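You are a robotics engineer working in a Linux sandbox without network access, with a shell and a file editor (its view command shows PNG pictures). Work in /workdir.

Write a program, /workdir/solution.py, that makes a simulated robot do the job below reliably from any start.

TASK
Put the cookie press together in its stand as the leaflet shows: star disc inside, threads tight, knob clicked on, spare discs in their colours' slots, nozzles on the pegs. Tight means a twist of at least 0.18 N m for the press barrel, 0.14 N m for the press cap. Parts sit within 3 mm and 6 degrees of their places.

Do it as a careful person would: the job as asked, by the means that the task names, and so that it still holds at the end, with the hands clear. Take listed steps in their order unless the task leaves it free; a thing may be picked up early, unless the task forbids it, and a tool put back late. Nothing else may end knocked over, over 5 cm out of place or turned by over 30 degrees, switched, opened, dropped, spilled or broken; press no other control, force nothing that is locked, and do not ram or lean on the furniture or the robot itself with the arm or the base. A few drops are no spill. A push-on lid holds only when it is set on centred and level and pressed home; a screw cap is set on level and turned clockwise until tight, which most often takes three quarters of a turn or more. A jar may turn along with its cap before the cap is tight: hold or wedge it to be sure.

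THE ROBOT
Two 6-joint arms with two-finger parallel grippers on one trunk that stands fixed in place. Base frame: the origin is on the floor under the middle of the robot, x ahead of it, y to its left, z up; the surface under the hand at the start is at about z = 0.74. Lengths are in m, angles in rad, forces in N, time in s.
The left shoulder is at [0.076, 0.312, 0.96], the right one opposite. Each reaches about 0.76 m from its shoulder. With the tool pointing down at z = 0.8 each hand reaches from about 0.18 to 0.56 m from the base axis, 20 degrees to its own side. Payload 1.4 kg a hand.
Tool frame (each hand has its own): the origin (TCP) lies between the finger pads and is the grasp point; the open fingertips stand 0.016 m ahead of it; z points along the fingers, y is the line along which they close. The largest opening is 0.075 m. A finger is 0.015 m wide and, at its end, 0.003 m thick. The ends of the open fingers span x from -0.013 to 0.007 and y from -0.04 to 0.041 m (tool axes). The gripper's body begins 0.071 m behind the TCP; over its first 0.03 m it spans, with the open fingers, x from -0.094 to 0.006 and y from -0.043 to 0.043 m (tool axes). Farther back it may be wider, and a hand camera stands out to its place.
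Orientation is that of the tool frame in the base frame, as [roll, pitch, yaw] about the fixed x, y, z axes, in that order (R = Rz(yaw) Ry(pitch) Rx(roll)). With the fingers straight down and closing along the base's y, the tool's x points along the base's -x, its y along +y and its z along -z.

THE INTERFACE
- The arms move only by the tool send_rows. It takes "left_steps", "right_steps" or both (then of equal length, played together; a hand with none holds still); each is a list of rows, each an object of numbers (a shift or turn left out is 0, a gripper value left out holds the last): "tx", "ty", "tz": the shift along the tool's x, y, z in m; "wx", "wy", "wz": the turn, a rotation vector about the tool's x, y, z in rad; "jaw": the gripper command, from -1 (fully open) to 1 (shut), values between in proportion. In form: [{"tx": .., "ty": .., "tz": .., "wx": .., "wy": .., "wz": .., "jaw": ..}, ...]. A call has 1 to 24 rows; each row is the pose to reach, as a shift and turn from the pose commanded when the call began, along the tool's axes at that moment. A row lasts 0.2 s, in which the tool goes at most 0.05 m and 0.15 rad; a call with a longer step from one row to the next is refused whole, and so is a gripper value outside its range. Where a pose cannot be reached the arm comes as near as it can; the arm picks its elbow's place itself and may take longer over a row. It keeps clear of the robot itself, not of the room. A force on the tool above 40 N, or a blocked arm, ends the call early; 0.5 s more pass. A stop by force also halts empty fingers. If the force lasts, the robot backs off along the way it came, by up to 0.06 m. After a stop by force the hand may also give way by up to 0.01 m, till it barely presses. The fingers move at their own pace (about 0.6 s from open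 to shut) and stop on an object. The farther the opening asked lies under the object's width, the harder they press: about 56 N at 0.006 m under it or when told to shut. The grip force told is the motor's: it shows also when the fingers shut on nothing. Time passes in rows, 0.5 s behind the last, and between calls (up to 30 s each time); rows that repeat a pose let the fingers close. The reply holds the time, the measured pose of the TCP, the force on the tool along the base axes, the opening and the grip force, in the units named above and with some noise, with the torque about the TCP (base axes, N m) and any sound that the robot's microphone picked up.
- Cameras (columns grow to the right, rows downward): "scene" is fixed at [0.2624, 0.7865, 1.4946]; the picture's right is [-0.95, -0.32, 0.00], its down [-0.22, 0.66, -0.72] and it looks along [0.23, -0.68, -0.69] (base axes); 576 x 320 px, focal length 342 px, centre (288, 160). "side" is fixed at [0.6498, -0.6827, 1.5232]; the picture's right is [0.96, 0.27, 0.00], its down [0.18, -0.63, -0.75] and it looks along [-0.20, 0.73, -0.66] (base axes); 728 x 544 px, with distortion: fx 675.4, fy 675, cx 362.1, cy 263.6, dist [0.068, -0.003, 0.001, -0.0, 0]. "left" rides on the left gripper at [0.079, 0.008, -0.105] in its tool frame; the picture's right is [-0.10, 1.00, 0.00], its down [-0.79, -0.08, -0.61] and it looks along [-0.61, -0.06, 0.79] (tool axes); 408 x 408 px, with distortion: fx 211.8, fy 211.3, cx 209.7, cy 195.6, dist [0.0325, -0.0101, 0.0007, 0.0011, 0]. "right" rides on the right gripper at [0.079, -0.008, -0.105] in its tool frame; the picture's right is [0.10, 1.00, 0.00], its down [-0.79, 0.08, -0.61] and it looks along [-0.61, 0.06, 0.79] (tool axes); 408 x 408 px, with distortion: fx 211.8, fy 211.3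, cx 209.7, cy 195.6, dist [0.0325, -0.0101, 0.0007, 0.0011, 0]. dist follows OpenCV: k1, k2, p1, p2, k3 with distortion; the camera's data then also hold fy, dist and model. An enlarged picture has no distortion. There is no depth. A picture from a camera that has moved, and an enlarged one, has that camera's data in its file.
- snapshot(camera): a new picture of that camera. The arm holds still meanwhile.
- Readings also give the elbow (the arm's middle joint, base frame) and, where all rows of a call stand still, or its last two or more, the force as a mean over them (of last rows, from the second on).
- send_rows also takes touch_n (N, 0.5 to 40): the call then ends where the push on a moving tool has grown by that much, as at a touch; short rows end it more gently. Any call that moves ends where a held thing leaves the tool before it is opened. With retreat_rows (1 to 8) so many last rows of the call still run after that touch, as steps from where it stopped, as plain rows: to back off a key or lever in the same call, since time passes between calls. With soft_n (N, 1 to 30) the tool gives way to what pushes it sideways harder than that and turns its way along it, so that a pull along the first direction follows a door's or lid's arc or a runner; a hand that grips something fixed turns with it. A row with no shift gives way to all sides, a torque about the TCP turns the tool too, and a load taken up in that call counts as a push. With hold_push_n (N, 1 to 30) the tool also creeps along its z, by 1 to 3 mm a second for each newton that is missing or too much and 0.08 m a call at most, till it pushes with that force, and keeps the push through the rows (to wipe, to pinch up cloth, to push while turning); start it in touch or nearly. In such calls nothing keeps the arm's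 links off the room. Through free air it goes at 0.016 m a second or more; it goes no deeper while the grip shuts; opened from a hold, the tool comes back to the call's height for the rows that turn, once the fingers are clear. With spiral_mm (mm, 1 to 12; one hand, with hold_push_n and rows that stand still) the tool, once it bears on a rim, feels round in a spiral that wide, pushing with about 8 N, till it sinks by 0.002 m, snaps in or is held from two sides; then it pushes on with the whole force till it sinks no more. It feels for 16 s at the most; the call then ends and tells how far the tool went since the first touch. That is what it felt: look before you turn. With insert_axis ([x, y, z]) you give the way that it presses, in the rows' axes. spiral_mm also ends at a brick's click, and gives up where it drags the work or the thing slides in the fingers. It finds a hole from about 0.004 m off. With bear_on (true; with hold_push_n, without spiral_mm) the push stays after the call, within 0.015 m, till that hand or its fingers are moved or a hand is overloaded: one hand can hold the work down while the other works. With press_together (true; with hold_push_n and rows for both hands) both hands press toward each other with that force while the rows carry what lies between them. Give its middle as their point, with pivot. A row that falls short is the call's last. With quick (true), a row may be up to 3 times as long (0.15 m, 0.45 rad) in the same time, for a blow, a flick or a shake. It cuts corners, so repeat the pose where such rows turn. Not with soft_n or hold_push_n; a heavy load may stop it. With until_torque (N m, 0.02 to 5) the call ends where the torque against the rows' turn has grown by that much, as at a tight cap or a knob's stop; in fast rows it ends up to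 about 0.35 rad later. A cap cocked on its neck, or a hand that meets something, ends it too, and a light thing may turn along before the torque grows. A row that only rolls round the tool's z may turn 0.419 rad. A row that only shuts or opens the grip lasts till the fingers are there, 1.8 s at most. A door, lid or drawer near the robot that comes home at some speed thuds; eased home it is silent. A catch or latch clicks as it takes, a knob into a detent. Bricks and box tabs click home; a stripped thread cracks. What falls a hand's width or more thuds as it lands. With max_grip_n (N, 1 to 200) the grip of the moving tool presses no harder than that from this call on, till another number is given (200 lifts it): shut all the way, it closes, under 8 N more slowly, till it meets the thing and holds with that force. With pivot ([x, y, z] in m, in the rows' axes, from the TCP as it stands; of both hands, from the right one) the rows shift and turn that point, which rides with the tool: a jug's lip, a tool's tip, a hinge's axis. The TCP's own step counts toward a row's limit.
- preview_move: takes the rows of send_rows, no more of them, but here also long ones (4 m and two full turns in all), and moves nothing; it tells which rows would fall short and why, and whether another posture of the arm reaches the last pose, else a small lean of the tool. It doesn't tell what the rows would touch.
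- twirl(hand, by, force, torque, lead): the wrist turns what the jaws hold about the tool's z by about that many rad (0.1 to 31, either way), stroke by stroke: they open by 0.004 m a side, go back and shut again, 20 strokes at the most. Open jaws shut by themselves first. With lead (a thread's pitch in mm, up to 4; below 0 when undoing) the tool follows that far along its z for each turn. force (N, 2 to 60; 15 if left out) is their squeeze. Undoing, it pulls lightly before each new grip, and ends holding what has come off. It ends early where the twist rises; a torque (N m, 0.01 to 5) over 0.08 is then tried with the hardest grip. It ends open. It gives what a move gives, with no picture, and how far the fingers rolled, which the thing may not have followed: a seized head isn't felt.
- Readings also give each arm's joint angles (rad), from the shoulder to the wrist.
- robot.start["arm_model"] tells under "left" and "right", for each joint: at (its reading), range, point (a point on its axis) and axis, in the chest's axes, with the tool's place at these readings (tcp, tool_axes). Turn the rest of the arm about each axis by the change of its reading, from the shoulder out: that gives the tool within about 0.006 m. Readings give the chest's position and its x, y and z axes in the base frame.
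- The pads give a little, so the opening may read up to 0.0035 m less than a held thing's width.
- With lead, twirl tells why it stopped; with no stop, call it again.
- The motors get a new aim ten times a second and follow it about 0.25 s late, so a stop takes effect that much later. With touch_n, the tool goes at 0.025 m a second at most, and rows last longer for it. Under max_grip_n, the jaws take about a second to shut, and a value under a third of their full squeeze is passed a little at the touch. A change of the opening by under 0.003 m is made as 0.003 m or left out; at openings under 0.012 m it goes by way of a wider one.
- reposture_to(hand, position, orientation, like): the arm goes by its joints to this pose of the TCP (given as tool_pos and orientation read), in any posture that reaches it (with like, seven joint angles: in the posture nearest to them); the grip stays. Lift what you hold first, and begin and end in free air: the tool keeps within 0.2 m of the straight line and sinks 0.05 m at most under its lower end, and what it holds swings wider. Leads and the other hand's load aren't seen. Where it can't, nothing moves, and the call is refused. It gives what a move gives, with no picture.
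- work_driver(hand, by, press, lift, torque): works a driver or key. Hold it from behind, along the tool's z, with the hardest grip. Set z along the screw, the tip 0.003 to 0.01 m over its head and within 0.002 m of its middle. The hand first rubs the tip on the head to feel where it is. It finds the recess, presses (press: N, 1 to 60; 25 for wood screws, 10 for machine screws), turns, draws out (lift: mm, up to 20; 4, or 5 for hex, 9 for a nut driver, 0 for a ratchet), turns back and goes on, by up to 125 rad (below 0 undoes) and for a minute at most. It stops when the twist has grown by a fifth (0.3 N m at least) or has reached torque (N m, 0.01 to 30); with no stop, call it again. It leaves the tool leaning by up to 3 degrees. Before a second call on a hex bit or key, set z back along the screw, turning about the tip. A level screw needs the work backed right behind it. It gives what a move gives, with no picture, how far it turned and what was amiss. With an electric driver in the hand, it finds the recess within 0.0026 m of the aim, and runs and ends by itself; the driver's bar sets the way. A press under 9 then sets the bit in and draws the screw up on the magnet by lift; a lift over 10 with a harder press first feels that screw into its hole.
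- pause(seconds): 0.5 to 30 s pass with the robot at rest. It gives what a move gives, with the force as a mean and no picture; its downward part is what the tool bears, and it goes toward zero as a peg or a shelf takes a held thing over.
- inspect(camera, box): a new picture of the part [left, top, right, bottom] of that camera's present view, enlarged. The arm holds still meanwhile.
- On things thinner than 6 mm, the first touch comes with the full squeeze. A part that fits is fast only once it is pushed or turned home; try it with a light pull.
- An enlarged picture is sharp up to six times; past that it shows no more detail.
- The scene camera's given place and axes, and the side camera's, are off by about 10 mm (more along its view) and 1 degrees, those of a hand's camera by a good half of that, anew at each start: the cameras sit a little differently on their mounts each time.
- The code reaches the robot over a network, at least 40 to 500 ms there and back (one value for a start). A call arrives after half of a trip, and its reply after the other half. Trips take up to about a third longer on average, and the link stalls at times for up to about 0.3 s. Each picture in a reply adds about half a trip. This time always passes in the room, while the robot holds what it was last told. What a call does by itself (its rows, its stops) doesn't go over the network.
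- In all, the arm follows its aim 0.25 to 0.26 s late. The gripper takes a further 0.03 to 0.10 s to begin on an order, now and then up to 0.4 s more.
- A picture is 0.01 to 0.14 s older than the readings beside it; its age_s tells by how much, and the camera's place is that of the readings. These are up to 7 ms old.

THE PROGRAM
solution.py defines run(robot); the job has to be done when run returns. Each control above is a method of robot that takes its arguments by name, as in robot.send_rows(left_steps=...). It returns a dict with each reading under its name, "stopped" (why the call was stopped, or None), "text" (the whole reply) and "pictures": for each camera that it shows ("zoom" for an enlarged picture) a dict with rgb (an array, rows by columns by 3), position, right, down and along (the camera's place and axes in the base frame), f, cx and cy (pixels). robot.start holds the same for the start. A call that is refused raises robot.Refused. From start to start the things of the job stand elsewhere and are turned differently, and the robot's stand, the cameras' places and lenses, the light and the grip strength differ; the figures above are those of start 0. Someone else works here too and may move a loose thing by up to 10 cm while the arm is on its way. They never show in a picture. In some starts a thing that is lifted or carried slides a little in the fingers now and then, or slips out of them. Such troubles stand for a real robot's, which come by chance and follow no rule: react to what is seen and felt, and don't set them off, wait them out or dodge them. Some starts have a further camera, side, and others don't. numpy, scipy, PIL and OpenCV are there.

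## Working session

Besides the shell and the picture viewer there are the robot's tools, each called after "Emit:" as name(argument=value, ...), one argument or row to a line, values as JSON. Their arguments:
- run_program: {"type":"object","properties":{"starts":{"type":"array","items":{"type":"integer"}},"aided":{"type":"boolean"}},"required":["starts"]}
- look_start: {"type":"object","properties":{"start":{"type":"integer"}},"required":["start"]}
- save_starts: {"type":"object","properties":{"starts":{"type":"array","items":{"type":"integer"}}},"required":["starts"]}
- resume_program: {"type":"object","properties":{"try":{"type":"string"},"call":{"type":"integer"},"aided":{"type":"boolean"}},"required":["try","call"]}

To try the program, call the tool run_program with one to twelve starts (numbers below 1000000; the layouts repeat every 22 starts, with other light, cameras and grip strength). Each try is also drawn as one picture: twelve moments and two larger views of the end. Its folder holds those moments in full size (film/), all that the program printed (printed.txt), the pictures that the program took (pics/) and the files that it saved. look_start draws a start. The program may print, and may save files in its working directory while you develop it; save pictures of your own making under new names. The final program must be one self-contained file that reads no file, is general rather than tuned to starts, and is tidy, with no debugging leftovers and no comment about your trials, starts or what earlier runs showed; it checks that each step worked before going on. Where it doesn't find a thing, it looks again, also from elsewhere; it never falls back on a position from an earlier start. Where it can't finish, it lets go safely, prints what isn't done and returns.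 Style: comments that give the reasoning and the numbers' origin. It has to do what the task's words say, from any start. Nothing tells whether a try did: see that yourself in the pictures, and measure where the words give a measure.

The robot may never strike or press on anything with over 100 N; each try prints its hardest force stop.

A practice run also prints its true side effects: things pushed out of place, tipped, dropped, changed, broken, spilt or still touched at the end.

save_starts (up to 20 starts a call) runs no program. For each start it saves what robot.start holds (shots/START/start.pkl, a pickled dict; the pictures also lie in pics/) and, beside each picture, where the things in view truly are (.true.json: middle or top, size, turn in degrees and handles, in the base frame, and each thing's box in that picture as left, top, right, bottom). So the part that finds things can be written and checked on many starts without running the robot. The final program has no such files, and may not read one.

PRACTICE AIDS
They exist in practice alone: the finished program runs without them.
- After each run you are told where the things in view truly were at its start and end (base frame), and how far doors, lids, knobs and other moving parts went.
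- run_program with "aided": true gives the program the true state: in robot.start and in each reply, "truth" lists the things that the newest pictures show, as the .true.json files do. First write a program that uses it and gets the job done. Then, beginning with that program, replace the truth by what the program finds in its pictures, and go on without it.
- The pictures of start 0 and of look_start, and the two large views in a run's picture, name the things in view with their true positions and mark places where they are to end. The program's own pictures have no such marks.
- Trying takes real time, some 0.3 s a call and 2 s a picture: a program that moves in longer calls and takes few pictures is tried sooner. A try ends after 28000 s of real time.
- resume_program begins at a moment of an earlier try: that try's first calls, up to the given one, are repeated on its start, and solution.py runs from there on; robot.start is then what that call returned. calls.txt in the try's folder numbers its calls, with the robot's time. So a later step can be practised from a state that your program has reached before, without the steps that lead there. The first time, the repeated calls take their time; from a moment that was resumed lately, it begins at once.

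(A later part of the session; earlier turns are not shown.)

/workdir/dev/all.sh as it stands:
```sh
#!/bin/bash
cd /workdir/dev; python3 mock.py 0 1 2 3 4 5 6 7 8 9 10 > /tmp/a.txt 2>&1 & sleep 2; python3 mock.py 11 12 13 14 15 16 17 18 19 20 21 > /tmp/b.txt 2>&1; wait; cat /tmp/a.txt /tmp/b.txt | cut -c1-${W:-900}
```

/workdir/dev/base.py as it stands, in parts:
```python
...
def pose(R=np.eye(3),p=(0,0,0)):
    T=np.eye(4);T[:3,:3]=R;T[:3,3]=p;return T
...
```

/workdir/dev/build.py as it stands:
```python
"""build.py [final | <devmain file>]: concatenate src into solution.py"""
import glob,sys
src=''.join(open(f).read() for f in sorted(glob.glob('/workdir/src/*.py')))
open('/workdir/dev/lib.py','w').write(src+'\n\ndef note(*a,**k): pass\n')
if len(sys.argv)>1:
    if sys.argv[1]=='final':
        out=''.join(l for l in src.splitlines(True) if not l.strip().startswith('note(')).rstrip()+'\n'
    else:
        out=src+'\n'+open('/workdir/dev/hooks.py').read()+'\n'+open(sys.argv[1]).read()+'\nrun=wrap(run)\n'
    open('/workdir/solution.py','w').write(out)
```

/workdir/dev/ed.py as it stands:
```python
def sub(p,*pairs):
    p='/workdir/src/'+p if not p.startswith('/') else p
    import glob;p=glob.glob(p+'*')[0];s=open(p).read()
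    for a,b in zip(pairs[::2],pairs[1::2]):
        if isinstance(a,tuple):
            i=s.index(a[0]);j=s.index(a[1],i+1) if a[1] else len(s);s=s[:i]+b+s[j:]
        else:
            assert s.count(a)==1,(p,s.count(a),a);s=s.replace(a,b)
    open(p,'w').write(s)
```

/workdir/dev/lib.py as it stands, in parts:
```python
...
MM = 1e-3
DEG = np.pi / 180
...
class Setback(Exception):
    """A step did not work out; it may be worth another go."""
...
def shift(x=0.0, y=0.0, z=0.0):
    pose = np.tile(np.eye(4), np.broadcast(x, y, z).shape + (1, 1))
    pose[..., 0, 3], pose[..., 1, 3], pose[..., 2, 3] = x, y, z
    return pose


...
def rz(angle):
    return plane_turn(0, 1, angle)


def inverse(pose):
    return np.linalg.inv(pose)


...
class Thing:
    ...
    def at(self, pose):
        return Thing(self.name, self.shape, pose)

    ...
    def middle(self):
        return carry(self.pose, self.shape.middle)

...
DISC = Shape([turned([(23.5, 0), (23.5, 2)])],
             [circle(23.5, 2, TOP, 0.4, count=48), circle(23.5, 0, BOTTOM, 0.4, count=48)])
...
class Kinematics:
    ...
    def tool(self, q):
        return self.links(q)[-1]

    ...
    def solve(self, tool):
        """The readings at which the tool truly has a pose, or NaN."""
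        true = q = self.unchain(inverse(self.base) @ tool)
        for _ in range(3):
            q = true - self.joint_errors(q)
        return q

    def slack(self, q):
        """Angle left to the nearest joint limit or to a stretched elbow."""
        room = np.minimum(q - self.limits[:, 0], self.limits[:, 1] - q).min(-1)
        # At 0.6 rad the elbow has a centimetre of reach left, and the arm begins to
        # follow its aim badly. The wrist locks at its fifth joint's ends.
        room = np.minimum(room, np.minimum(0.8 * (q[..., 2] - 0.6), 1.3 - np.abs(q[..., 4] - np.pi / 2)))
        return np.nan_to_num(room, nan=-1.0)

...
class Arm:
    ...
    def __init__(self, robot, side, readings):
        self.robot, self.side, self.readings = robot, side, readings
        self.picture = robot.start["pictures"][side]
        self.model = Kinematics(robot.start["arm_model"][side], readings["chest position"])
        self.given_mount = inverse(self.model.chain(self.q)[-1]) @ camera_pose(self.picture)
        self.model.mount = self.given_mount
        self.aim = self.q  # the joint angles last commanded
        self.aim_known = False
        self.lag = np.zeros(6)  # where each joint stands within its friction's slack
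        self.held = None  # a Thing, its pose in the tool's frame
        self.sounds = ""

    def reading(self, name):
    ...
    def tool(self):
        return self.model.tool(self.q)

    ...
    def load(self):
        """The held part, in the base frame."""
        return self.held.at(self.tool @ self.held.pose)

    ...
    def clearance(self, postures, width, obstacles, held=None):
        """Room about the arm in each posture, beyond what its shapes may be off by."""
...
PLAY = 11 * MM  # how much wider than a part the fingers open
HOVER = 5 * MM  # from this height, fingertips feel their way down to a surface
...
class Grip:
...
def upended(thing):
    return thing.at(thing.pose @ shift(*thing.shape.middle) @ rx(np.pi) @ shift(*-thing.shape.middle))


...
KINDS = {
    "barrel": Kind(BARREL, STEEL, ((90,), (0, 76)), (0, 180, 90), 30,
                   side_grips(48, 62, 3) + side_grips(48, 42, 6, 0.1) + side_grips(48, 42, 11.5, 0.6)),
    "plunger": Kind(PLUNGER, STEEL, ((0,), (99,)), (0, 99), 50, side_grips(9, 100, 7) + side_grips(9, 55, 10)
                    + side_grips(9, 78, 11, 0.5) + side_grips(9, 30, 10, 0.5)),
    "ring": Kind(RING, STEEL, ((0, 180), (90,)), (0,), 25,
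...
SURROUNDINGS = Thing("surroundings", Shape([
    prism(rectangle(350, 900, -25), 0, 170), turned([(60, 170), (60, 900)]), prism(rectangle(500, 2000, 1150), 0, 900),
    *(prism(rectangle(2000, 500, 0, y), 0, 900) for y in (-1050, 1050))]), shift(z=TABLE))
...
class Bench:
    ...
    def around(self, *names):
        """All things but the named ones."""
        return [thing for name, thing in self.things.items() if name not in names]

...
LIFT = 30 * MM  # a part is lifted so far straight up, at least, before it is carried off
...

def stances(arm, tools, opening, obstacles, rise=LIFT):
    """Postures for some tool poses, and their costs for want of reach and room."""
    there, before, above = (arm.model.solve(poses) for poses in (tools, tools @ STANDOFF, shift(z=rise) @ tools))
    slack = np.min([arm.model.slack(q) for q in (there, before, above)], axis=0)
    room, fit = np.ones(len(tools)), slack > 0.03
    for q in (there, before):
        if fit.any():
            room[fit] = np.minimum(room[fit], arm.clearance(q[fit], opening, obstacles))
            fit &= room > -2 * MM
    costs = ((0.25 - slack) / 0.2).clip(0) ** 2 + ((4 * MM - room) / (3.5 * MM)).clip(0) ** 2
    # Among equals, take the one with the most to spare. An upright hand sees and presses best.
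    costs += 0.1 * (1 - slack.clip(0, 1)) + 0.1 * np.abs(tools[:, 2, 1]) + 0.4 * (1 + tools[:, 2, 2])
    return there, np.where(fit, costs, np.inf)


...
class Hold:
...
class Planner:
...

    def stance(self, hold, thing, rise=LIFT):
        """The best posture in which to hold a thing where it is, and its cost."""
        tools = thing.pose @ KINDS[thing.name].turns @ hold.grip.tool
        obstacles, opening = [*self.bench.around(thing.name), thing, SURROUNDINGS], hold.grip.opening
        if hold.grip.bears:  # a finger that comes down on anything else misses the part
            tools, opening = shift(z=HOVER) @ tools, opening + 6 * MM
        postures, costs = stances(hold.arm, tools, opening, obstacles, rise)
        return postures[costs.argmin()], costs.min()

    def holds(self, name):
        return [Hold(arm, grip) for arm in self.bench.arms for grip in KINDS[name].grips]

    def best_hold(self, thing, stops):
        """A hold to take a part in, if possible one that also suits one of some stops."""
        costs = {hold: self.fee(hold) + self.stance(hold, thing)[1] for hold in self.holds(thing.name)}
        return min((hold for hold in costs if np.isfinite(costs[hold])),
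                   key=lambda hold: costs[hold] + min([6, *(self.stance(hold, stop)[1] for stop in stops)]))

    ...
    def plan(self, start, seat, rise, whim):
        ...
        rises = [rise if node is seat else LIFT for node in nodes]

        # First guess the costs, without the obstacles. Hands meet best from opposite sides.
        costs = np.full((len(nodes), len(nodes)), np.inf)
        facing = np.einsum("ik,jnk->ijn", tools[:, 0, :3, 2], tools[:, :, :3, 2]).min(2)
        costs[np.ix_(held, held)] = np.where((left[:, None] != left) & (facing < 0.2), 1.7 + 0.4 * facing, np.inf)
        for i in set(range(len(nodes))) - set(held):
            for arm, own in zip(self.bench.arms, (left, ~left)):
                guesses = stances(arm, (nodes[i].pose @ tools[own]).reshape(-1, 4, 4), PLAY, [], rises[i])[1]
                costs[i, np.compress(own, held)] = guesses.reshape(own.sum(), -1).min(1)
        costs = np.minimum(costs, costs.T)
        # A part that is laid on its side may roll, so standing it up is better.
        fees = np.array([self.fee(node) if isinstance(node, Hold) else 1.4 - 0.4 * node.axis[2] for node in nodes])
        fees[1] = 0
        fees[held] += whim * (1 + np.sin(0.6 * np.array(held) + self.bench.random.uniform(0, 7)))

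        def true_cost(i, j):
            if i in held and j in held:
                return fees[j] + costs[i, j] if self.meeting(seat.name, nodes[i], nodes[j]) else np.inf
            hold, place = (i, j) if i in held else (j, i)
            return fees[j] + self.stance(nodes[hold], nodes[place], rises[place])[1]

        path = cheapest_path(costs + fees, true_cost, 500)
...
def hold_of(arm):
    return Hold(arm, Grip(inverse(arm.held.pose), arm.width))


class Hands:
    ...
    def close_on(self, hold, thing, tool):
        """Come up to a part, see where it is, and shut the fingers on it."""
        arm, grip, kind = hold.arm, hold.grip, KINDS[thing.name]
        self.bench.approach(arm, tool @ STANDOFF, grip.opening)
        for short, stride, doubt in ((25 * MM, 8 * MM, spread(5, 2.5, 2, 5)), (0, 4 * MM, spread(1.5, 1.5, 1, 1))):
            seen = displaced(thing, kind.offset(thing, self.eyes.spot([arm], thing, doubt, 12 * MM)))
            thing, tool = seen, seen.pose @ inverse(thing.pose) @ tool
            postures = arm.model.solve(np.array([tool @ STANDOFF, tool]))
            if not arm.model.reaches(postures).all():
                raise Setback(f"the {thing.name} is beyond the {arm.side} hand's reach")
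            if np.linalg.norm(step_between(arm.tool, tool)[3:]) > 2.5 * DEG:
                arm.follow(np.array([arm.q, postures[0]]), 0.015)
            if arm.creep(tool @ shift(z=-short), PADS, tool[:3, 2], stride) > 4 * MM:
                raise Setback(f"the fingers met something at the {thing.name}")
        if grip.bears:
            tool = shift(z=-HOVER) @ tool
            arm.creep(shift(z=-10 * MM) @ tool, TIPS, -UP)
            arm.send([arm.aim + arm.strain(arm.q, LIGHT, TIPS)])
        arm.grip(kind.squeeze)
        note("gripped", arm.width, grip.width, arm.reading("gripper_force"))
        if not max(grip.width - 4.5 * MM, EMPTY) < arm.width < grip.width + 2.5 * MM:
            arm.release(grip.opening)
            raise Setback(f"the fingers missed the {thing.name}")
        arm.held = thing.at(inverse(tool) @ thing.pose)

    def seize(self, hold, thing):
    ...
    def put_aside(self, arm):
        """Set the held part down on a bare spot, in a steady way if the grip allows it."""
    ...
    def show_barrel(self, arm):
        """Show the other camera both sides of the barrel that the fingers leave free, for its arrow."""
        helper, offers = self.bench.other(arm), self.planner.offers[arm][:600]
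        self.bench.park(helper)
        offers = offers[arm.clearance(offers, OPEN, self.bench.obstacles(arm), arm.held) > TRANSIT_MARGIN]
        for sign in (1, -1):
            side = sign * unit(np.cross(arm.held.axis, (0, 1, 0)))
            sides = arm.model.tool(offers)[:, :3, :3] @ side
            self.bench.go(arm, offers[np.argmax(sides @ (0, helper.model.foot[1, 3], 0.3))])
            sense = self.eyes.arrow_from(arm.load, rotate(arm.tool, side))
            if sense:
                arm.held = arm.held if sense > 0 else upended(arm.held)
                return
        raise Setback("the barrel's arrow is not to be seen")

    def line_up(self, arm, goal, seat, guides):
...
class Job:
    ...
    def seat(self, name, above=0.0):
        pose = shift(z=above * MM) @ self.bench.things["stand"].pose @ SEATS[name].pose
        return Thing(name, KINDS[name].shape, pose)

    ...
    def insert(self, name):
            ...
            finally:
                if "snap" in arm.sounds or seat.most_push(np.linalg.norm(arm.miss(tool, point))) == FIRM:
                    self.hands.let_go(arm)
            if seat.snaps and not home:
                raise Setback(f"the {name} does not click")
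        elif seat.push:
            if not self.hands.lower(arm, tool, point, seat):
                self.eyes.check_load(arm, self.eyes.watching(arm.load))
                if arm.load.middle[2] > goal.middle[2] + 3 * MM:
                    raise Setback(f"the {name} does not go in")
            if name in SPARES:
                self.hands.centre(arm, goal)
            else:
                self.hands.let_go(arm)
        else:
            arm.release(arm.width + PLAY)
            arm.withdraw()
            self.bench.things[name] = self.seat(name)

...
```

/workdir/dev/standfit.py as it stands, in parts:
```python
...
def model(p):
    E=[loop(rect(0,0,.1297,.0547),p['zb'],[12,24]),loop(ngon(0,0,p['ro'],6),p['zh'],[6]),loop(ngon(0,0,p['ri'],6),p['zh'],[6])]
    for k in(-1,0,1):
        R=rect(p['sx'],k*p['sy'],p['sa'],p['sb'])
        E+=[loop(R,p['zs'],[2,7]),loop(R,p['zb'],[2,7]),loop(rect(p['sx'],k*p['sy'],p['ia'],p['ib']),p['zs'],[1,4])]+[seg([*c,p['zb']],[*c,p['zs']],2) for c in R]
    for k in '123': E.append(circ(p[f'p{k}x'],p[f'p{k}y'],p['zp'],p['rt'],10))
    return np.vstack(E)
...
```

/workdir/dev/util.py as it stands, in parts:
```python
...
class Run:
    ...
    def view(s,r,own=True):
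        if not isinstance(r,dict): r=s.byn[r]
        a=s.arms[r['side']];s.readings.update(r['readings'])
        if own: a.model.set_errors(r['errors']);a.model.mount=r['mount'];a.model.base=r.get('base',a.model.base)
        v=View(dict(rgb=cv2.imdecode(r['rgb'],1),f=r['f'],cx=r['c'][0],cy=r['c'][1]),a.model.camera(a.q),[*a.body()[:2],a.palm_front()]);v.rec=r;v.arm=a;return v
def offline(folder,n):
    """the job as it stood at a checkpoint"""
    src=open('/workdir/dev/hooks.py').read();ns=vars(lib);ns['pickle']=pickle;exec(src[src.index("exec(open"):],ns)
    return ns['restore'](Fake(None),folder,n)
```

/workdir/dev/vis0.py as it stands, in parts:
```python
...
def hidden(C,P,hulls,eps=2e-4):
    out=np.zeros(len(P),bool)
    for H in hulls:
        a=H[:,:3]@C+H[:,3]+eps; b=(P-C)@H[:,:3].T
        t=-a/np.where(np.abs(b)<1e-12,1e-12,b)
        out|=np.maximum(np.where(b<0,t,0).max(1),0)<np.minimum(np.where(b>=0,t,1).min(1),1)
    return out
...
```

```bash
cd /workdir; grep -n "arrow" runs/048_start148/log.txt | cut -c1-80; sed -n '/^def arrow_sense/,/^$/p' src/50_survey.py; sed -n '1213,1216p;1262,1290p' runs/048_start148/log.txt | cut -c1-140|grep -v creep; cd dev; OPENBLAS_NUM_THREADS=1 python3 vw.py "(48,148)" 1730 1734 1738 1759 1765 1808 2>&1 | tail -3
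```

```text
44:[115 194s] arrow 0.2228 0.1996
45:[115 194s] arrow 0.1765 0.1696
46:[115 194s] arrow 0.0 0.0
47:[115 194s] arrow 0.0 0.0
48:[115 194s] arrow 0.2646 0.1535
740:[1155 1597s] arrow 0.1981 0.2111
741:[1155 1597s] arrow 0.2446 0.2839
742:[1155 1597s] arrow 0.0 0.0
743:[1155 1597s] arrow 0.0 0.0
744:[1155 1597s] arrow 0.0 0.0
831:[1299 1784s] arrow 0.1073 0.1223
832:[1299 1784s] arrow 0.1344 0.3922
833:[1299 1784s] arrow 0.0 0.0
834:[1299 1784s] arrow 0.0 0.0
835:[1299 1784s] arrow 0.3179 0.0
836:[1299 1784s] arrow 0.0 0.0
837:[1299 1784s] arrow 0.0 0.3319
1215:[1732 2283s] arrow 0.1336 0.4247
1216:[1735 2291s] arrow 0.3427 0.3544
1236:[1760 2329s] arrow 0.2687 0.283
1237:[1766 2349s] arrow 0.1067 0.1272
1238:[1766 2349s] SETBACK barrel the barrel's arrow is not to be seen [<FrameSum
1244:[1809 2400s] arrow 0.273 0.2808
1245:[1815 2423s] arrow 0.0933 0.0902
1246:[1815 2423s] SETBACK barrel the barrel's arrow is not to be seen [<FrameSum
1276:[1888 2528s] arrow 0.1063 0.1339
1277:[1888 2528s] arrow 0.8374 0.2573
1278:[1888 2528s] arrow 0.0 0.0
1279:[1888 2528s] arrow 0.0 0.0
1280:[1888 2528s] arrow 0.0 0.0
1281:[1888 2528s] arrow 0.0 0.0
def arrow_sense(view, barrel, others):
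    """How much better the barrel's print fits with its arrow along z than against it, -1 to 1."""
    barrel = match([view], barrel, spread(1.5, 1.5, 1, 1), others).thing
    angle, z = np.meshgrid(np.arange(-120, 121, 2), np.arange(10, 75.1, 0.5))
    normals = rz(angle.ravel() * DEG + np.arctan2(*carry(inverse(barrel.pose), view.eye)[1::-1]))[:, :3, 0]
    points = carry(barrel.pose, (24 * normals + z.reshape(-1, 1) * UP) * MM)
    shown = (dot(rotate(barrel.pose, normals), unit(view.eye - points)) > 0.25) & view.shows(points, others)
    unrolled = view.sample(view.project(points).reshape(*z.shape, 2))[..., 1]
    ink = cv2.morphologyEx(unrolled, cv2.MORPH_BLACKHAT, np.ones((25, 1))).clip(0, 0.4) * shown.reshape(z.shape)
    # The print: nine lines of a scale, long and short in turn, under a triangle.
    line = (z - 22.7) / 4.2
    scale = (np.abs(line - line.round().clip(0, 8)) < 0.13) & (np.abs(angle) < 29 - 14 * (line.round() % 2))
    triangle = (z > 61) & (np.abs(angle) < 1.8 * (70.5 - z))
    stamp = cv2.GaussianBlur(np.float32(0.7 * scale + triangle), (0, 0), 1)[4:-4, 44:-44]
    along, against = (cv2.matchTemplate(ink, way, cv2.TM_CCOEFF_NORMED).max() for way in (stamp, stamp[::-1].copy()))
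    note("arrow", along, against)
    return along - against if max(along, against) > 0.55 else 0.0

[1726 2266s] INSERTED star disc [-0.6 -0.3 -0.2 -0.2 0.1 -0. ] star disc [0.417, -0.305, 0.761] y96 t0 | stand [0.531, 0.03, 0.756] y-2 t0
[1727 2269s] CHECKPOINT barrel
[1732 2283s] arrow 0.1336 0.4247
[1735 2291s] arrow 0.3427 0.3544
[1868 2469s] found barrel 0.7104 [348.7 220.4 781.9] [-0. -0.1 10. ]
[1868 2469s] found plunger 0.7956 [ 576.5 -199.6 803.1] [-0.1 0. 10. ]
[1868 2469s] found ring 0.7233 [532.6 27.6 765.4] [ 0.1 -0.2 10. ]
[1868 2469s] found cap 0.6062 [552.3 264. 758.8] [ 0.3 -0.1 10. ]
[1868 2469s] found red disc 0.2723 [635.2 40.4 765.8] [-2.2 -2.8 9.3]
[1878 2510s] found red disc 0.2907 [637.4 40.1 764.9] [-2.2 -2.4 9.5]
[1888 2528s] found red disc 0.9173 [298.5 -0.1 740.3] [-0.2 -0.2 10. ]
[1888 2528s] found green disc 0.7727 [619.4 -9.5 778.3] [ -0.2 -10. -0.6]
[1888 2528s] found blue disc 0.7805 [621.7 24.7 777.9] [ -0.4 -10. 0.1]
[1888 2528s] found star disc 0.9134 [533.3 27.5 759. ] [-0. 0.2 10. ]
[1888 2528s] found knob 0.7307 [ 502.3 -251.2 762.8] [ 0.3 0. 10. ]
[1888 2528s] found first nozzle 0.6994 [472.2 4.9 776.3] [-0.1 0.2 10. ]
[1888 2528s] found second nozzle 0.6664 [426.1 7.4 776. ] [-0.1 0.1 10. ]
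[1888 2528s] found third nozzle 0.6841 [447.7 57. 776.2] [-0. 0.1 10. ]
[1888 2528s] arrow 0.1063 0.1339
[1888 2528s] arrow 0.8374 0.2573
[1888 2528s] arrow 0.0 0.0
[1888 2528s] arrow 0.0 0.0
[1888 2528s] arrow 0.0 0.0
[1888 2528s] arrow 0.0 0.0
[1889 2538s] CHECKPOINT barrel
[1889 2538s] plan barrel 2 L48/30 (0.53,0.03,t0)
[1892 2545s] spot barrel 1 0.8334 169 [-0.3 2. 1.2 -0.4 0.4 0. ]
[1896 2548s] spot barrel 1 0.8434 168 [ 0.2 0.6 -0.1 0. 0.1 -0. ]
    rec=r.byn[int(n.rstrip('r'))];v=r.view(rec)
        ~~~~~^^^^^^^^^^^^^^^^^^^^
KeyError: 1730
```

```bash
cd /workdir/dev; cat > t73.py <<'EOF'
from util import *
r=Run((48,148))
print([n for n in r.byn if 1727<=n<=1815 and not 1767<n<1804])
ns=[n for n in r.byn if 1727<=n<=1736 or 1756<=n<=1766 or 1804<=n<=1815]
ims=[cv2.resize(r.view(n).rgb[...,::-1],(450,450)) for n in ns]
for i,n in zip(ims,ns): cv2.putText(i,str(n),(5,20),0,.7,(255,255,255),2)
while len(ims)%3: ims.append(0*ims[0])
cv2.imwrite('m.png',np.vstack([np.hstack(ims[k:k+3]) for k in range(0,len(ims),3)]))
EOF
OPENBLAS_NUM_THREADS=1 python3 t73.py; sed -n '/def face/,/^$/p;/def vantages/,/^$/p' ../src/40_bench.py
```

```text
[1731, 1734, 1738, 1743, 1755, 1759, 1765, 1808, 1814]
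    def vantages(self, arm, thing, below, far, taste, keep_off=()):
        """The best viewpoints of a thing and their merits; `taste` rates the directions toward the camera.

    def face(self, thing, taste):
        """Bring the empty hand that can do so best to look at a thing. Returns its arm."""
        options = {arm: self.vantages(arm, thing, 0.025, 0.45, taste) for arm in self.arms if not arm.held}
        arm = max(options, key=lambda arm: options[arm][1].max(initial=-np.inf))
        self.go_to_any(arm, options[arm][0], 0.0)
        return arm
```

View /workdir/dev/m.png

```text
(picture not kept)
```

```bash
cd /workdir; cp -r src src_048; cd dev; (S=1 W=2000 OPENBLAS_NUM_THREADS=1 timeout 20 sed -n '60,90p' mock.py); cat > e23.py <<'EOF'
from ed import sub
sub('60', '''def stances(arm, tools, opening, obstacles, rise=LIFT):''','''def stances(arm, tools, opening, obstacles, rise=LIFT, reserve=0.05):''',
'''    room, fit = np.ones(len(tools)), slack > 0.03
''','''    room, fit = np.ones(len(tools)), slack > reserve - 0.02
''',
('''    def stance(self, hold, thing, rise=LIFT):''','''    def holds(self, name):'''),
'''    def stance(self, hold, thing, rise=LIFT):
        """The best posture in which to hold a thing where it is, and its cost."""
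        arm, grip, kind = hold.arm, hold.grip, KINDS[thing.name]
        # Between too far for the arm and too low for the hand, a few degrees may be all there is.
        turns = np.vstack([kind.turns, rz(np.pi / kind.sides) @ kind.turns]) if kind.shape is DISC else kind.turns
        tools, opening = thing.pose @ turns @ grip.tool, grip.opening
        if grip.bears:  # a finger that comes down on anything else misses the part
            tools, opening = shift(z=HOVER) @ tools, opening + 6 * MM
        others = [*self.bench.around(thing.name), SURROUNDINGS]
        reserve = 0.05 * (grip in kind.grips)  # a grip that is yet to be taken will turn out a little different
        postures, costs = stances(arm, tools, opening, [*others, thing], rise, reserve)
        fit = np.isfinite(costs)
        if fit.any():  # shut fingers may come down on what open ones straddle
            costs[fit] = np.maximum(costs[fit], stances(arm, tools[fit], grip.width, others, rise, reserve)[1])
        return postures[costs.argmin()], costs.min()

''',
'''            return fees[j] + self.stance(nodes[hold], nodes[place], rises[place])[1]
''','''            fee = start.grip.cost if hold == 0 and place == 1 else fees[j]
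            return fee + self.stance(nodes[hold], nodes[place], rises[place])[1]
''')
sub('70','''    return Hold(arm, Grip(inverse(arm.held.pose), arm.width))
''','''    return Hold(arm, Grip(inverse(arm.held.pose), arm.width, cost=1.5 * arm.fumbles))
''',
'''        arm.held = thing.at(inverse(tool) @ thing.pose)
''','''        arm.held, arm.fumbles = thing.at(inverse(tool) @ thing.pose), 0
''',
'''        raise Setback("the barrel's arrow is not to be seen")
''','''        self.put_aside(arm)  # the arrow must be under a finger
        raise Setback("the barrel's arrow is not to be seen")
''')
sub('30','''        self.held = None  # a Thing, its pose in the tool's frame
''','''        self.held = None  # a Thing, its pose in the tool's frame
        self.fumbles = 0  # how often it has failed to go in, held as it is
''')
sub('80','''                if arm.load.middle[2] > goal.middle[2] + 3 * MM:
''','''                if arm.load.middle[2] > goal.middle[2] + 3 * MM:
                    arm.fumbles += 1
''')
EOF
python3 e23.py; OPENBLAS_NUM_THREADS=1 python3 t72.py | head -24
```

```text
        for a in b.arms: a.model.set_errors(r.normal(0,.6,22)*Kinematics.DOUBT)
    if r.random()<.5: b.things['barrel']=upended(b.things['barrel'])
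    return job
if __name__=='__main__':
  for s in map(int,sys.argv[1:]):
    t0=time.time();OUT.clear();ROWS[0]=0;job=setup(s,int(os.environ.get('S',0)));lib.PATIENCE=1
    import io,contextlib
    with contextlib.redirect_stdout(io.StringIO()) as f: job.run()
    print(s,f'{time.time()-t0:.0f}s',f.getvalue().split('\n')[-2][:60].replace('The cookie press is put together.','ok'),'|',' | '.join(OUT),flush=True)
   l2/180 0.16 [ 26.  62.  59.  23. 104.  15.] 0.347 at start inf
   l47/-90 2.73 [ 21.  65.  53.  39.  97. 103.] 0.253 at start inf
   l47/60 2.47 [12. 67. 61. 23. 64. 96.] 0.371 at start inf
   l47/68 1.76 [14. 69. 51. 37. 71. 98.] 0.234 at start inf
   l47/75 1.91 [17. 64. 61. 29. 80. 99.] 0.33 at start inf
   l47/83 2.23 [ 19.  64.  58.  33.  89. 101.] 0.295 at start inf
   r2/180 1.35 [ 40.  74.  40.  22. 120.  29.] 0.083 at start 0.04
   r47/60 3.42 [ 26.  71.  53.  19.  73. 115.] 0.059 at start inf
   r47/68 3.03 [ 28.  68.  58.  16.  83. 115.] 0.057 at start inf
   r47/75 3.75 [ 31.  66.  61.  13.  94. 115.] 0.045 at start 1.36
   r47/-35 1.56 [ 25.  74.  44.  17.  47. -56.] 0.133 at start 0.33
   r47/-28 3.25 [ 23.  78.  40.  16.  39. -51.] 0.073 at start inf
['r2/180', '(0.62,0.06)'] 0.4470937252044678
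   l2/180 0.18 [ 30.  62.  61.  17. 109.  17.] 0.372 at start inf
   l47/-90 2.83 [ 25.  65.  57.  32. 100. 106.] 0.205 at start inf
   l47/60 2.48 [16. 69. 58. 24. 65. 99.] 0.325 at start inf
   l47/68 2.05 [ 18.  67.  58.  27.  74. 101.] 0.304 at start inf
   l47/75 1.91 [ 20.  67.  56.  31.  82. 102.] 0.276 at start inf
   l47/83 2.3 [ 22.  67.  51.  37.  90. 104.] 0.236 at start inf
   r2/180 0.21 [ 37.  66.  57.  13. 118.  27.] 0.311 at start 0.06
   r47/60 3.02 [ 23.  67.  61.  15.  71. 112.] 0.106 at start inf
   r47/68 2.46 [ 24.  71.  47.  32.  77. 113.] 0.079 at start inf
   r47/75 2.82 [ 27.  68.  53.  29.  87. 114.] 0.062 at start inf
   r47/83 3.61 [ 30.  63.  65.  16. 100. 115.] 0.048 at start inf
```

```bash
cd /workdir; sed -n '/^def room_about/,/^$/p;/^class Solid/,/^def /p' src/10_shapes.py; grep -n "def distance" -A14 src/10_shapes.py | head -60; grep -n "def skin\|def probes" -A12 src/10_shapes.py; cd dev; cat > t74.py <<'EOF'
from util import *
lib.note=lambda *a,**k:None
job=offline('048_start148',116)
b=job.bench;P=job.planner
name='red disc';goal=job.seat(name);arm=b.arms[0]
for g in KINDS[name].grips:
    lean=np.degrees(np.arctan2(g.tool[0,2],-g.tool[2,2]))
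    if abs(lean-67.5)<1:
        tools=goal.pose@KINDS[name].turns@g.tool
        q=arm.model.solve(tools)
        for i in range(len(tools)):
            if arm.model.slack(q[i])>0: print(tools[i,:3,1].round(2),tools[i,:3,2].round(2),round(float(arm.model.slack(q[i])),2),[arm.clearance(q[i:i+1],w,[*b.around(name),SURROUNDINGS])/MM for w in (g.opening,g.width,.0457)])
arm=b.arms[1];g=KINDS[name].grips[0]
tools=goal.pose@rz(np.arange(0,360,2.5)*DEG)@g.tool
tools=np.vstack([tools,upended(goal).pose@rz(np.arange(0,360,2.5)*DEG)@g.tool])
q=arm.model.solve(tools)
for i in range(len(tools)):
    if arm.model.slack(q[i])>0 and tools[i,2,2]<-.45: print(tools[i,:3,2].round(2),round(float(arm.model.slack(q[i])),2),[arm.clearance(q[i:i+1],w,[*b.around(name),SURROUNDINGS])/MM for w in (g.opening,g.width)])
EOF
OPENBLAS_NUM_THREADS=1 python3 t74.py
```

```text
class Solid:
    """A convex body; one can see through it along a bore about its z axis."""

    def __init__(self, corners, bore=0.0):
        hull = ConvexHull(np.asarray(corners, float) * MM)
        self.corners = hull.points[hull.vertices]
        self.faces = hull.points[hull.simplices]
        self.planes = np.unique(hull.equations.round(6), axis=0)
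        self.middle = (self.corners.min(0) + self.corners.max(0)) / 2
        self.radius = np.linalg.norm(self.corners - self.middle, axis=1).max()
        self.bore = bore * MM

    def distance(self, points):
        """Signed distance; off a corner it errs on the near, safe side."""
        return (self.planes[:, :3] @ points.T + self.planes[:, 3:]).max(0)

    def hides(self, eye, points):
        # Shrunk by 0.6 mm, so that a body does not hide its own rounded edges.
        outside = self.planes[:, :3] @ eye + self.planes[:, 3] + 0.6 * MM
        rate = (points - eye) @ self.planes[:, :3].T + 1e-12
        enter = np.where(rate < 0, -outside / rate, 0).max(1).clip(0, 1)
        leave = np.where(rate > 0, -outside / rate, 1).min(1).clip(0, 1)
        hidden = enter < leave
        if self.bore:
            off_axis = [np.hypot(*(eye + (points - eye) * t[:, None]).T[:2]) for t in (enter, leave)]
            hidden &= np.maximum(*off_axis) > self.bore + 0.6 * MM
        return hidden

    def skin(self, pitch):
        """Points all over the surface, about a pitch apart."""
        points = []
        for a, b, c in self.faces:
            n = int(2 * max(map(np.linalg.norm, (a - b, b - c, c - a))) / pitch) + 1
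            i, j = np.triu_indices(n + 1)
            points.append(a + np.outer(i / n, b - a) + np.outer(1 - j / n, c - a))
        points = np.vstack(points)
        # In each cell keep the point on the most faces, so the edges survive.
        faces = (np.abs(points @ self.planes[:, :3].T + self.planes[:, 3]) < 1e-5).sum(1)
        points = points[np.argsort(-faces, kind="stable")]
        _, first = np.unique((points / pitch).round(), axis=0, return_index=True)
        return np.unique(np.vstack([self.corners, points[first]]).round(6), axis=0)


def polygon(radius, sides, x=0.0, y=0.0):
def room_about(shape, poses, obstacles, limit=0.03):
    """Distance from the table and the obstacles for each pose of a shape."""
    room = (carry(poses, shape.corners)[..., 2].min(1) - TABLE).clip(None, limit)
    middles = carry(poses, shape.middle)
    for thing in obstacles:
        close = thing.distance(middles, shape.radius + limit) < shape.radius + limit
        if close.any():
            points = carry(poses[close], shape.skin)
            distances = thing.distance(points.reshape(-1, 3), limit).reshape(len(points), -1)
            room[close] = np.minimum(room[close], distances.min(1))
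    return room

18:    def distance(self, points):
19-        """Signed distance; off a corner it errs on the near, safe side."""
20-        return (self.planes[:, :3] @ points.T + self.planes[:, 3:]).max(0)
21-
22-    def hides(self, eye, points):
23-        # Shrunk by 0.6 mm, so that a body does not hide its own rounded edges.
24-        outside = self.planes[:, :3] @ eye + self.planes[:, 3] + 0.6 * MM
25-        rate = (points - eye) @ self.planes[:, :3].T + 1e-12
26-        enter = np.where(rate < 0, -outside / rate, 0).max(1).clip(0, 1)
27-        leave = np.where(rate > 0, -outside / rate, 1).min(1).clip(0, 1)
28-        hidden = enter < leave
29-        if self.bore:
30-            off_axis = [np.hypot(*(eye + (points - eye) * t[:, None]).T[:2]) for t in (enter, leave)]
31-            hidden &= np.maximum(*off_axis) > self.bore + 0.6 * MM
32-        return hidden
--
195:    def distance(self, points, limit):
196-        """Signed distance of points from the thing, cut off at a limit."""
197-        result = np.full(len(points), limit)
198-        offset = points - self.middle
199-        close = np.flatnonzero(dot(offset, offset) < (self.shape.radius + limit) ** 2)
200-        local = carry(inverse(self.pose), points[close])
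201-        for solid in self.shape.solids if len(close) else ():
202-            inside = ((local > solid.corners.min(0) - limit) & (local < solid.corners.max(0) + limit)).all(1)
203-            if inside.any():
204-                result[close[inside]] = np.minimum(result[close[inside]], solid.distance(local[inside]))
205-        return result
206-
207-
208-def room_about(shape, poses, obstacles, limit=0.03):
209-    """Distance from the table and the obstacles for each pose of a shape."""
34:    def skin(self, pitch):
35-        """Points all over the surface, about a pitch apart."""
36-        points = []
37-        for a, b, c in self.faces:
38-            n = int(2 * max(map(np.linalg.norm, (a - b, b - c, c - a))) / pitch) + 1
39-            i, j = np.triu_indices(n + 1)
40-            points.append(a + np.outer(i / n, b - a) + np.outer(1 - j / n, c - a))
41-        points = np.vstack(points)
42-        # In each cell keep the point on the most faces, so the edges survive.
43-        faces = (np.abs(points @ self.planes[:, :3].T + self.planes[:, 3]) < 1e-5).sum(1)
44-        points = points[np.argsort(-faces, kind="stable")]
45-        _, first = np.unique((points / pitch).round(), axis=0, return_index=True)
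46-        return np.unique(np.vstack([self.corners, points[first]]).round(6), axis=0)
--
128:    def skin(self):
129-        return np.vstack([solid.skin(np.clip(solid.radius / 3.5, 5 * MM, 25 * MM)) for solid in self.solids])
130-
131-    def outline(self, eye):
132-        """Points and directions of the edges that are turned toward an eye."""
133-        centre, along, a, b, fillet = np.split(self.edges, [3, 6, 9, 12], axis=1)
134-        sight = unit(eye - centre)
135-        sees_a, sees_b = dot(a, sight) > 0.03, dot(b, sight) > 0.03
136-        grazing = unit(np.cross(along, sight))
137-        grazing *= np.sign(dot(grazing, a + b))[:, None]
138-        both = sees_a & sees_b
139-        points = centre + fillet * np.where(both[:, None], unit(a + b), grazing)
140-        # A well rounded edge shows only where it is the silhouette.
[-0. -0.  1.] [0.94 0.35 0.  ] 0.26 [array([-19.65]), array([-15.99]), array([-15.99])]
[ 0.5  -0.02  0.87] [ 0.81  0.36 -0.46] 0.18 [array([-7.198]), array([-3.738]), array([-3.326])]
[ 0.34 -0.01  0.94] [ 0.88  0.36 -0.32] 0.32 [array([-8.877]), array([-8.894]), array([-8.538])]
[ 0.17 -0.01  0.98] [ 0.92  0.35 -0.16] 0.28 [array([-11.728]), array([-11.728]), array([-11.728])]
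[ 0.  0. -1.] [ 0.91 -0.41 -0.  ] 0.12 [array([-19.521]), array([-16.475]), array([-16.475])]
[-0.94  0.03 -0.34] [ 0.3  -0.39 -0.87] 0.23 [array([-0.355]), array([-0.355]), array([-0.355])]
[-0.87  0.03 -0.5 ] [ 0.45 -0.4  -0.8 ] 0.36 [array([-0.681]), array([-0.794]), array([-0.794])]
[-0.77  0.02 -0.64] [ 0.58 -0.4  -0.71] 0.38 [array([-1.985]), array([-1.178]), array([-1.391])]
[-0.64  0.02 -0.77] [ 0.7  -0.4  -0.59] 0.41 [array([-5.025]), array([-1.391]), array([-1.391])]
[-0.5   0.02 -0.87] [ 0.79 -0.41 -0.46] 0.44 [array([-7.198]), array([-3.326]), array([-3.326])]
[-0.34  0.01 -0.94] [ 0.86 -0.41 -0.32] 0.48 [array([-8.438]), array([-3.384]), array([-3.995])]
[-0.17  0.01 -0.98] [ 0.9  -0.41 -0.16] 0.33 [array([-11.453]), array([-8.439]), array([-8.297])]
[ 0.89 -0.03 -0.46] 0.4 [array([-11.202]), array([-11.202])]
[ 0.87 -0.03 -0.5 ] 0.36 [array([-7.989]), array([-7.989])]
[ 0.84 -0.03 -0.54] 0.31 [array([-7.24]), array([-7.24])]
[ 0.82 -0.03 -0.57] 0.24 [array([-0.626]), array([-0.626])]
[ 0.79 -0.02 -0.61] 0.17 [array([5.266]), array([5.266])]
[ 0.77 -0.02 -0.64] 0.08 [array([9.02]), array([9.02])]
```

```bash
cd /workdir/dev; cat > e24.py <<'EOF'
from ed import sub
sub('60',
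('''    def stance(self, hold, thing, rise=LIFT):''','''    def holds(self, name):'''),
'''    def stance(self, hold, thing, rise=LIFT):
        """The best posture in which to hold a thing where it is, and its cost."""
        grip, kind = hold.grip, KINDS[thing.name]
        # At a far slot only a few degrees lie between too far for the arm and too low for the wrist.
        spins = np.arange(0, 10, 2.5 if kind.shape is DISC else 10) * DEG
        tools = np.vstack([thing.pose @ rz(spin) @ kind.turns @ grip.tool for spin in spins])
        obstacles, opening = [*self.bench.around(thing.name), thing, SURROUNDINGS], grip.opening
        if grip.bears:  # a finger that comes down on anything else misses the part
            tools, opening = shift(z=HOVER) @ tools, opening + 6 * MM
        # A grip that is yet to be taken will turn out a little different, and must still do then.
        postures, costs = stances(hold.arm, tools, opening, obstacles, rise, 0.03 if grip in kind.grips else -0.02)
        return postures[costs.argmin()], costs.min()

''',
'rise=LIFT, reserve=0.05):','rise=LIFT, least_slack=0.03):',
'slack > reserve - 0.02','slack > least_slack',
'''                guesses = stances(arm, (nodes[i].pose @ tools[own]).reshape(-1, 4, 4), PLAY, [], rises[i])[1]
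''','''                guesses = stances(arm, (nodes[i].pose @ tools[own]).reshape(-1, 4, 4), PLAY, [], rises[i], -0.02)[1]
''')
EOF
python3 e24.py; OPENBLAS_NUM_THREADS=1 python3 t72.py | grep "2/180"; cd ..; python3 dev/build.py dev/m0.py
```

```text
   l2/180 0.16 [ 26.  62.  59.  23. 104.  15.] 0.347 at start inf
   r2/180 0.53 [ 40.  71.  47.  16. 122.  28.] 0.172 at start 0.04
['r2/180', '(0.62,0.06)'] 0.22900056838989258
   l2/180 0.18 [ 30.  64.  56.  22. 107.  17.] 0.298 at start inf
   r2/180 0.21 [ 37.  66.  57.  13. 118.  27.] 0.311 at start 0.06
['r2/180', '(0.62,0.02)'] 0.07193303108215332
```

```bash
cd /workdir/dev; time (S=1 W=330 OPENBLAS_NUM_THREADS=1 timeout 560 bash all.sh); cd ..; python3 dev/build.py dev/m0.py
```

```text
0 21s ok | blue disc 3.0 R47/-60 L2/180 | POOR plunger H - L li | POOR plunger H - L li | POOR cap w S - ex
1 18s ok | sweep 1.1 left 29 52.5 | POOR plunger H - L li | POOR plunger H - L li | sweep 1.1 left 21 45.0
2 25s ok | blue disc 3.0 R47/-52 L2/180 | POOR barrel H S - li | POOR barrel H S - li | POOR cap w S - ex | POOR cap w S - ex
3 24s ok | first nozzle 3.0 L25/142 R25/30 | POOR barrel H S - li | POOR barrel H S - li | plunger 3.0 R9/112 L9/38 | POOR cap w S - ex | POOR cap w S - ex
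4 27s ok | third nozzle 3.0 L25/142 R25/38 | barrel 3.0 L48/135 R48/38 | POOR plunger H - L li | POOR plunger H - L li | POOR cap H S - li | POOR cap w S - ex | POOR cap w S - ex
5 30s ok | third nozzle 5.0 L25/-67 (0.32,0.22,t106) L25/-120 R25/38 | barrel 3.0 L48/135 R48/30 | POOR plunger H - L li | POOR plunger H - L li | POOR cap w S - ex | POOR cap w S - ex
6 23s ok | blue disc 3.0 R47/-75 L2/180 | plunger 4.0 R9/-60 (0.30,-0.22,t0) L9/30 | plunger 3.0 (0.30,-0.22,t0) L9/30 | POOR plunger H - L li | POOR plunger H - L li | POOR cap w S - ex
7 24s ok | first nozzle 3.0 L25/150 R25/52 | POOR plunger H - L li | POOR plunger H - L li | POOR cap H S - li | POOR cap w S - ex | POOR cap w S - ex | knob 3.0 R38/-172 L38/22
8 22s ok | POOR barrel w S - li | POOR barrel w S - ex | POOR plunger H - L li | POOR plunger H - L li | POOR cap w S - ex
9 25s ok | blue disc 3.0 R47/-75 L2/180 | POOR barrel H S - li | POOR barrel H S - li | plunger 3.0 R9/128 L9/38 | POOR cap w S - ex | POOR cap w S - ex
10 22s ok | POOR barrel H S - li | POOR barrel H S - li | POOR cap w S - ex
11 23s ok | barrel 3.0 L48/135 R48/38 | POOR plunger H - L li | POOR plunger H - L li | POOR cap H S - li | POOR cap w S - ex | POOR cap w S - ex | POOR knob H - L li | POOR knob H - L li
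12 25s ok | blue disc 3.0 R47/-75 L2/180 | first nozzle 3.0 L25/-112 R25/38 | barrel 3.0 L48/-90 R48/52 | POOR cap w S - ex
13 28s ok | second nozzle 5.0 L25/-120 R25/30 (0.32,0.03,t0) L25/22 | second nozzle 4.0 R25/30 (0.32,0.03,t0) L25/22 | second nozzle 3.0 (0.32,0.03,t0) L25/22 | barrel 3.0 L48/128 R48/52 | POOR barrel H - L li | plunger 3.0 R9/112 L9/45 | POOR plunger H - L li | POOR plunger H - L li | POOR cap H - L li | POOR cap H - L li | POO
14 33s ok | third nozzle 5.0 L25/-60 (0.32,0.00,t106) R25/-120 L25/38 | third nozzle 3.0 R25/-150 L25/30 | barrel 3.0 R48/-135 L48/30 | POOR plunger H - L li | POOR plunger H - L li | POOR cap w S - ex | POOR cap w S - ex | POOR cap w S - ex
15 24s ok | POOR barrel H S - li | POOR plunger H - L li | POOR plunger H - L li | POOR cap w S - ex
16 22s ok | red disc 3.0 R47/82 L2/180 | barrel 3.0 L48/-120 R48/45 | POOR plunger H - L li | POOR plunger H - L li | sweep 1.0 left 29 45.0
17 21s ok | POOR barrel H S - li | POOR barrel H S - li | POOR plunger H - L li | POOR plunger H - L li | POOR knob H - L li | POOR knob H - L li
18 24s ok | blue disc 3.0 R2/180 L2/180 | green disc 3.0 R2/180 L2/180 | first nozzle 3.0 L25/150 R25/52 | barrel 3.0 L48/120 R48/52 | POOR plunger H - - li | POOR plunger H - - li | POOR cap w S - ex | POOR knob H - L li
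19 23s ok | POOR barrel H S - li | POOR barrel H S - li | POOR plunger H - L li | POOR plunger H - L li | POOR cap w S - ex
20 24s ok | red disc 3.0 R2/180 L2/180 | POOR barrel H S - li | POOR barrel H S - li | POOR plunger H - L li | POOR plunger H - L li | POOR cap w S - ex
21 22s ok | POOR cap w S - ex | POOR cap w S - ex
real	4m31.961s
user	8m39.316s
sys	0m4.294s
```

```bash
cd /workdir
python3 dev/build.py dev/m0.py; tail -5 solution.py
```

```text
except Exception: pass



run=wrap(run)
```

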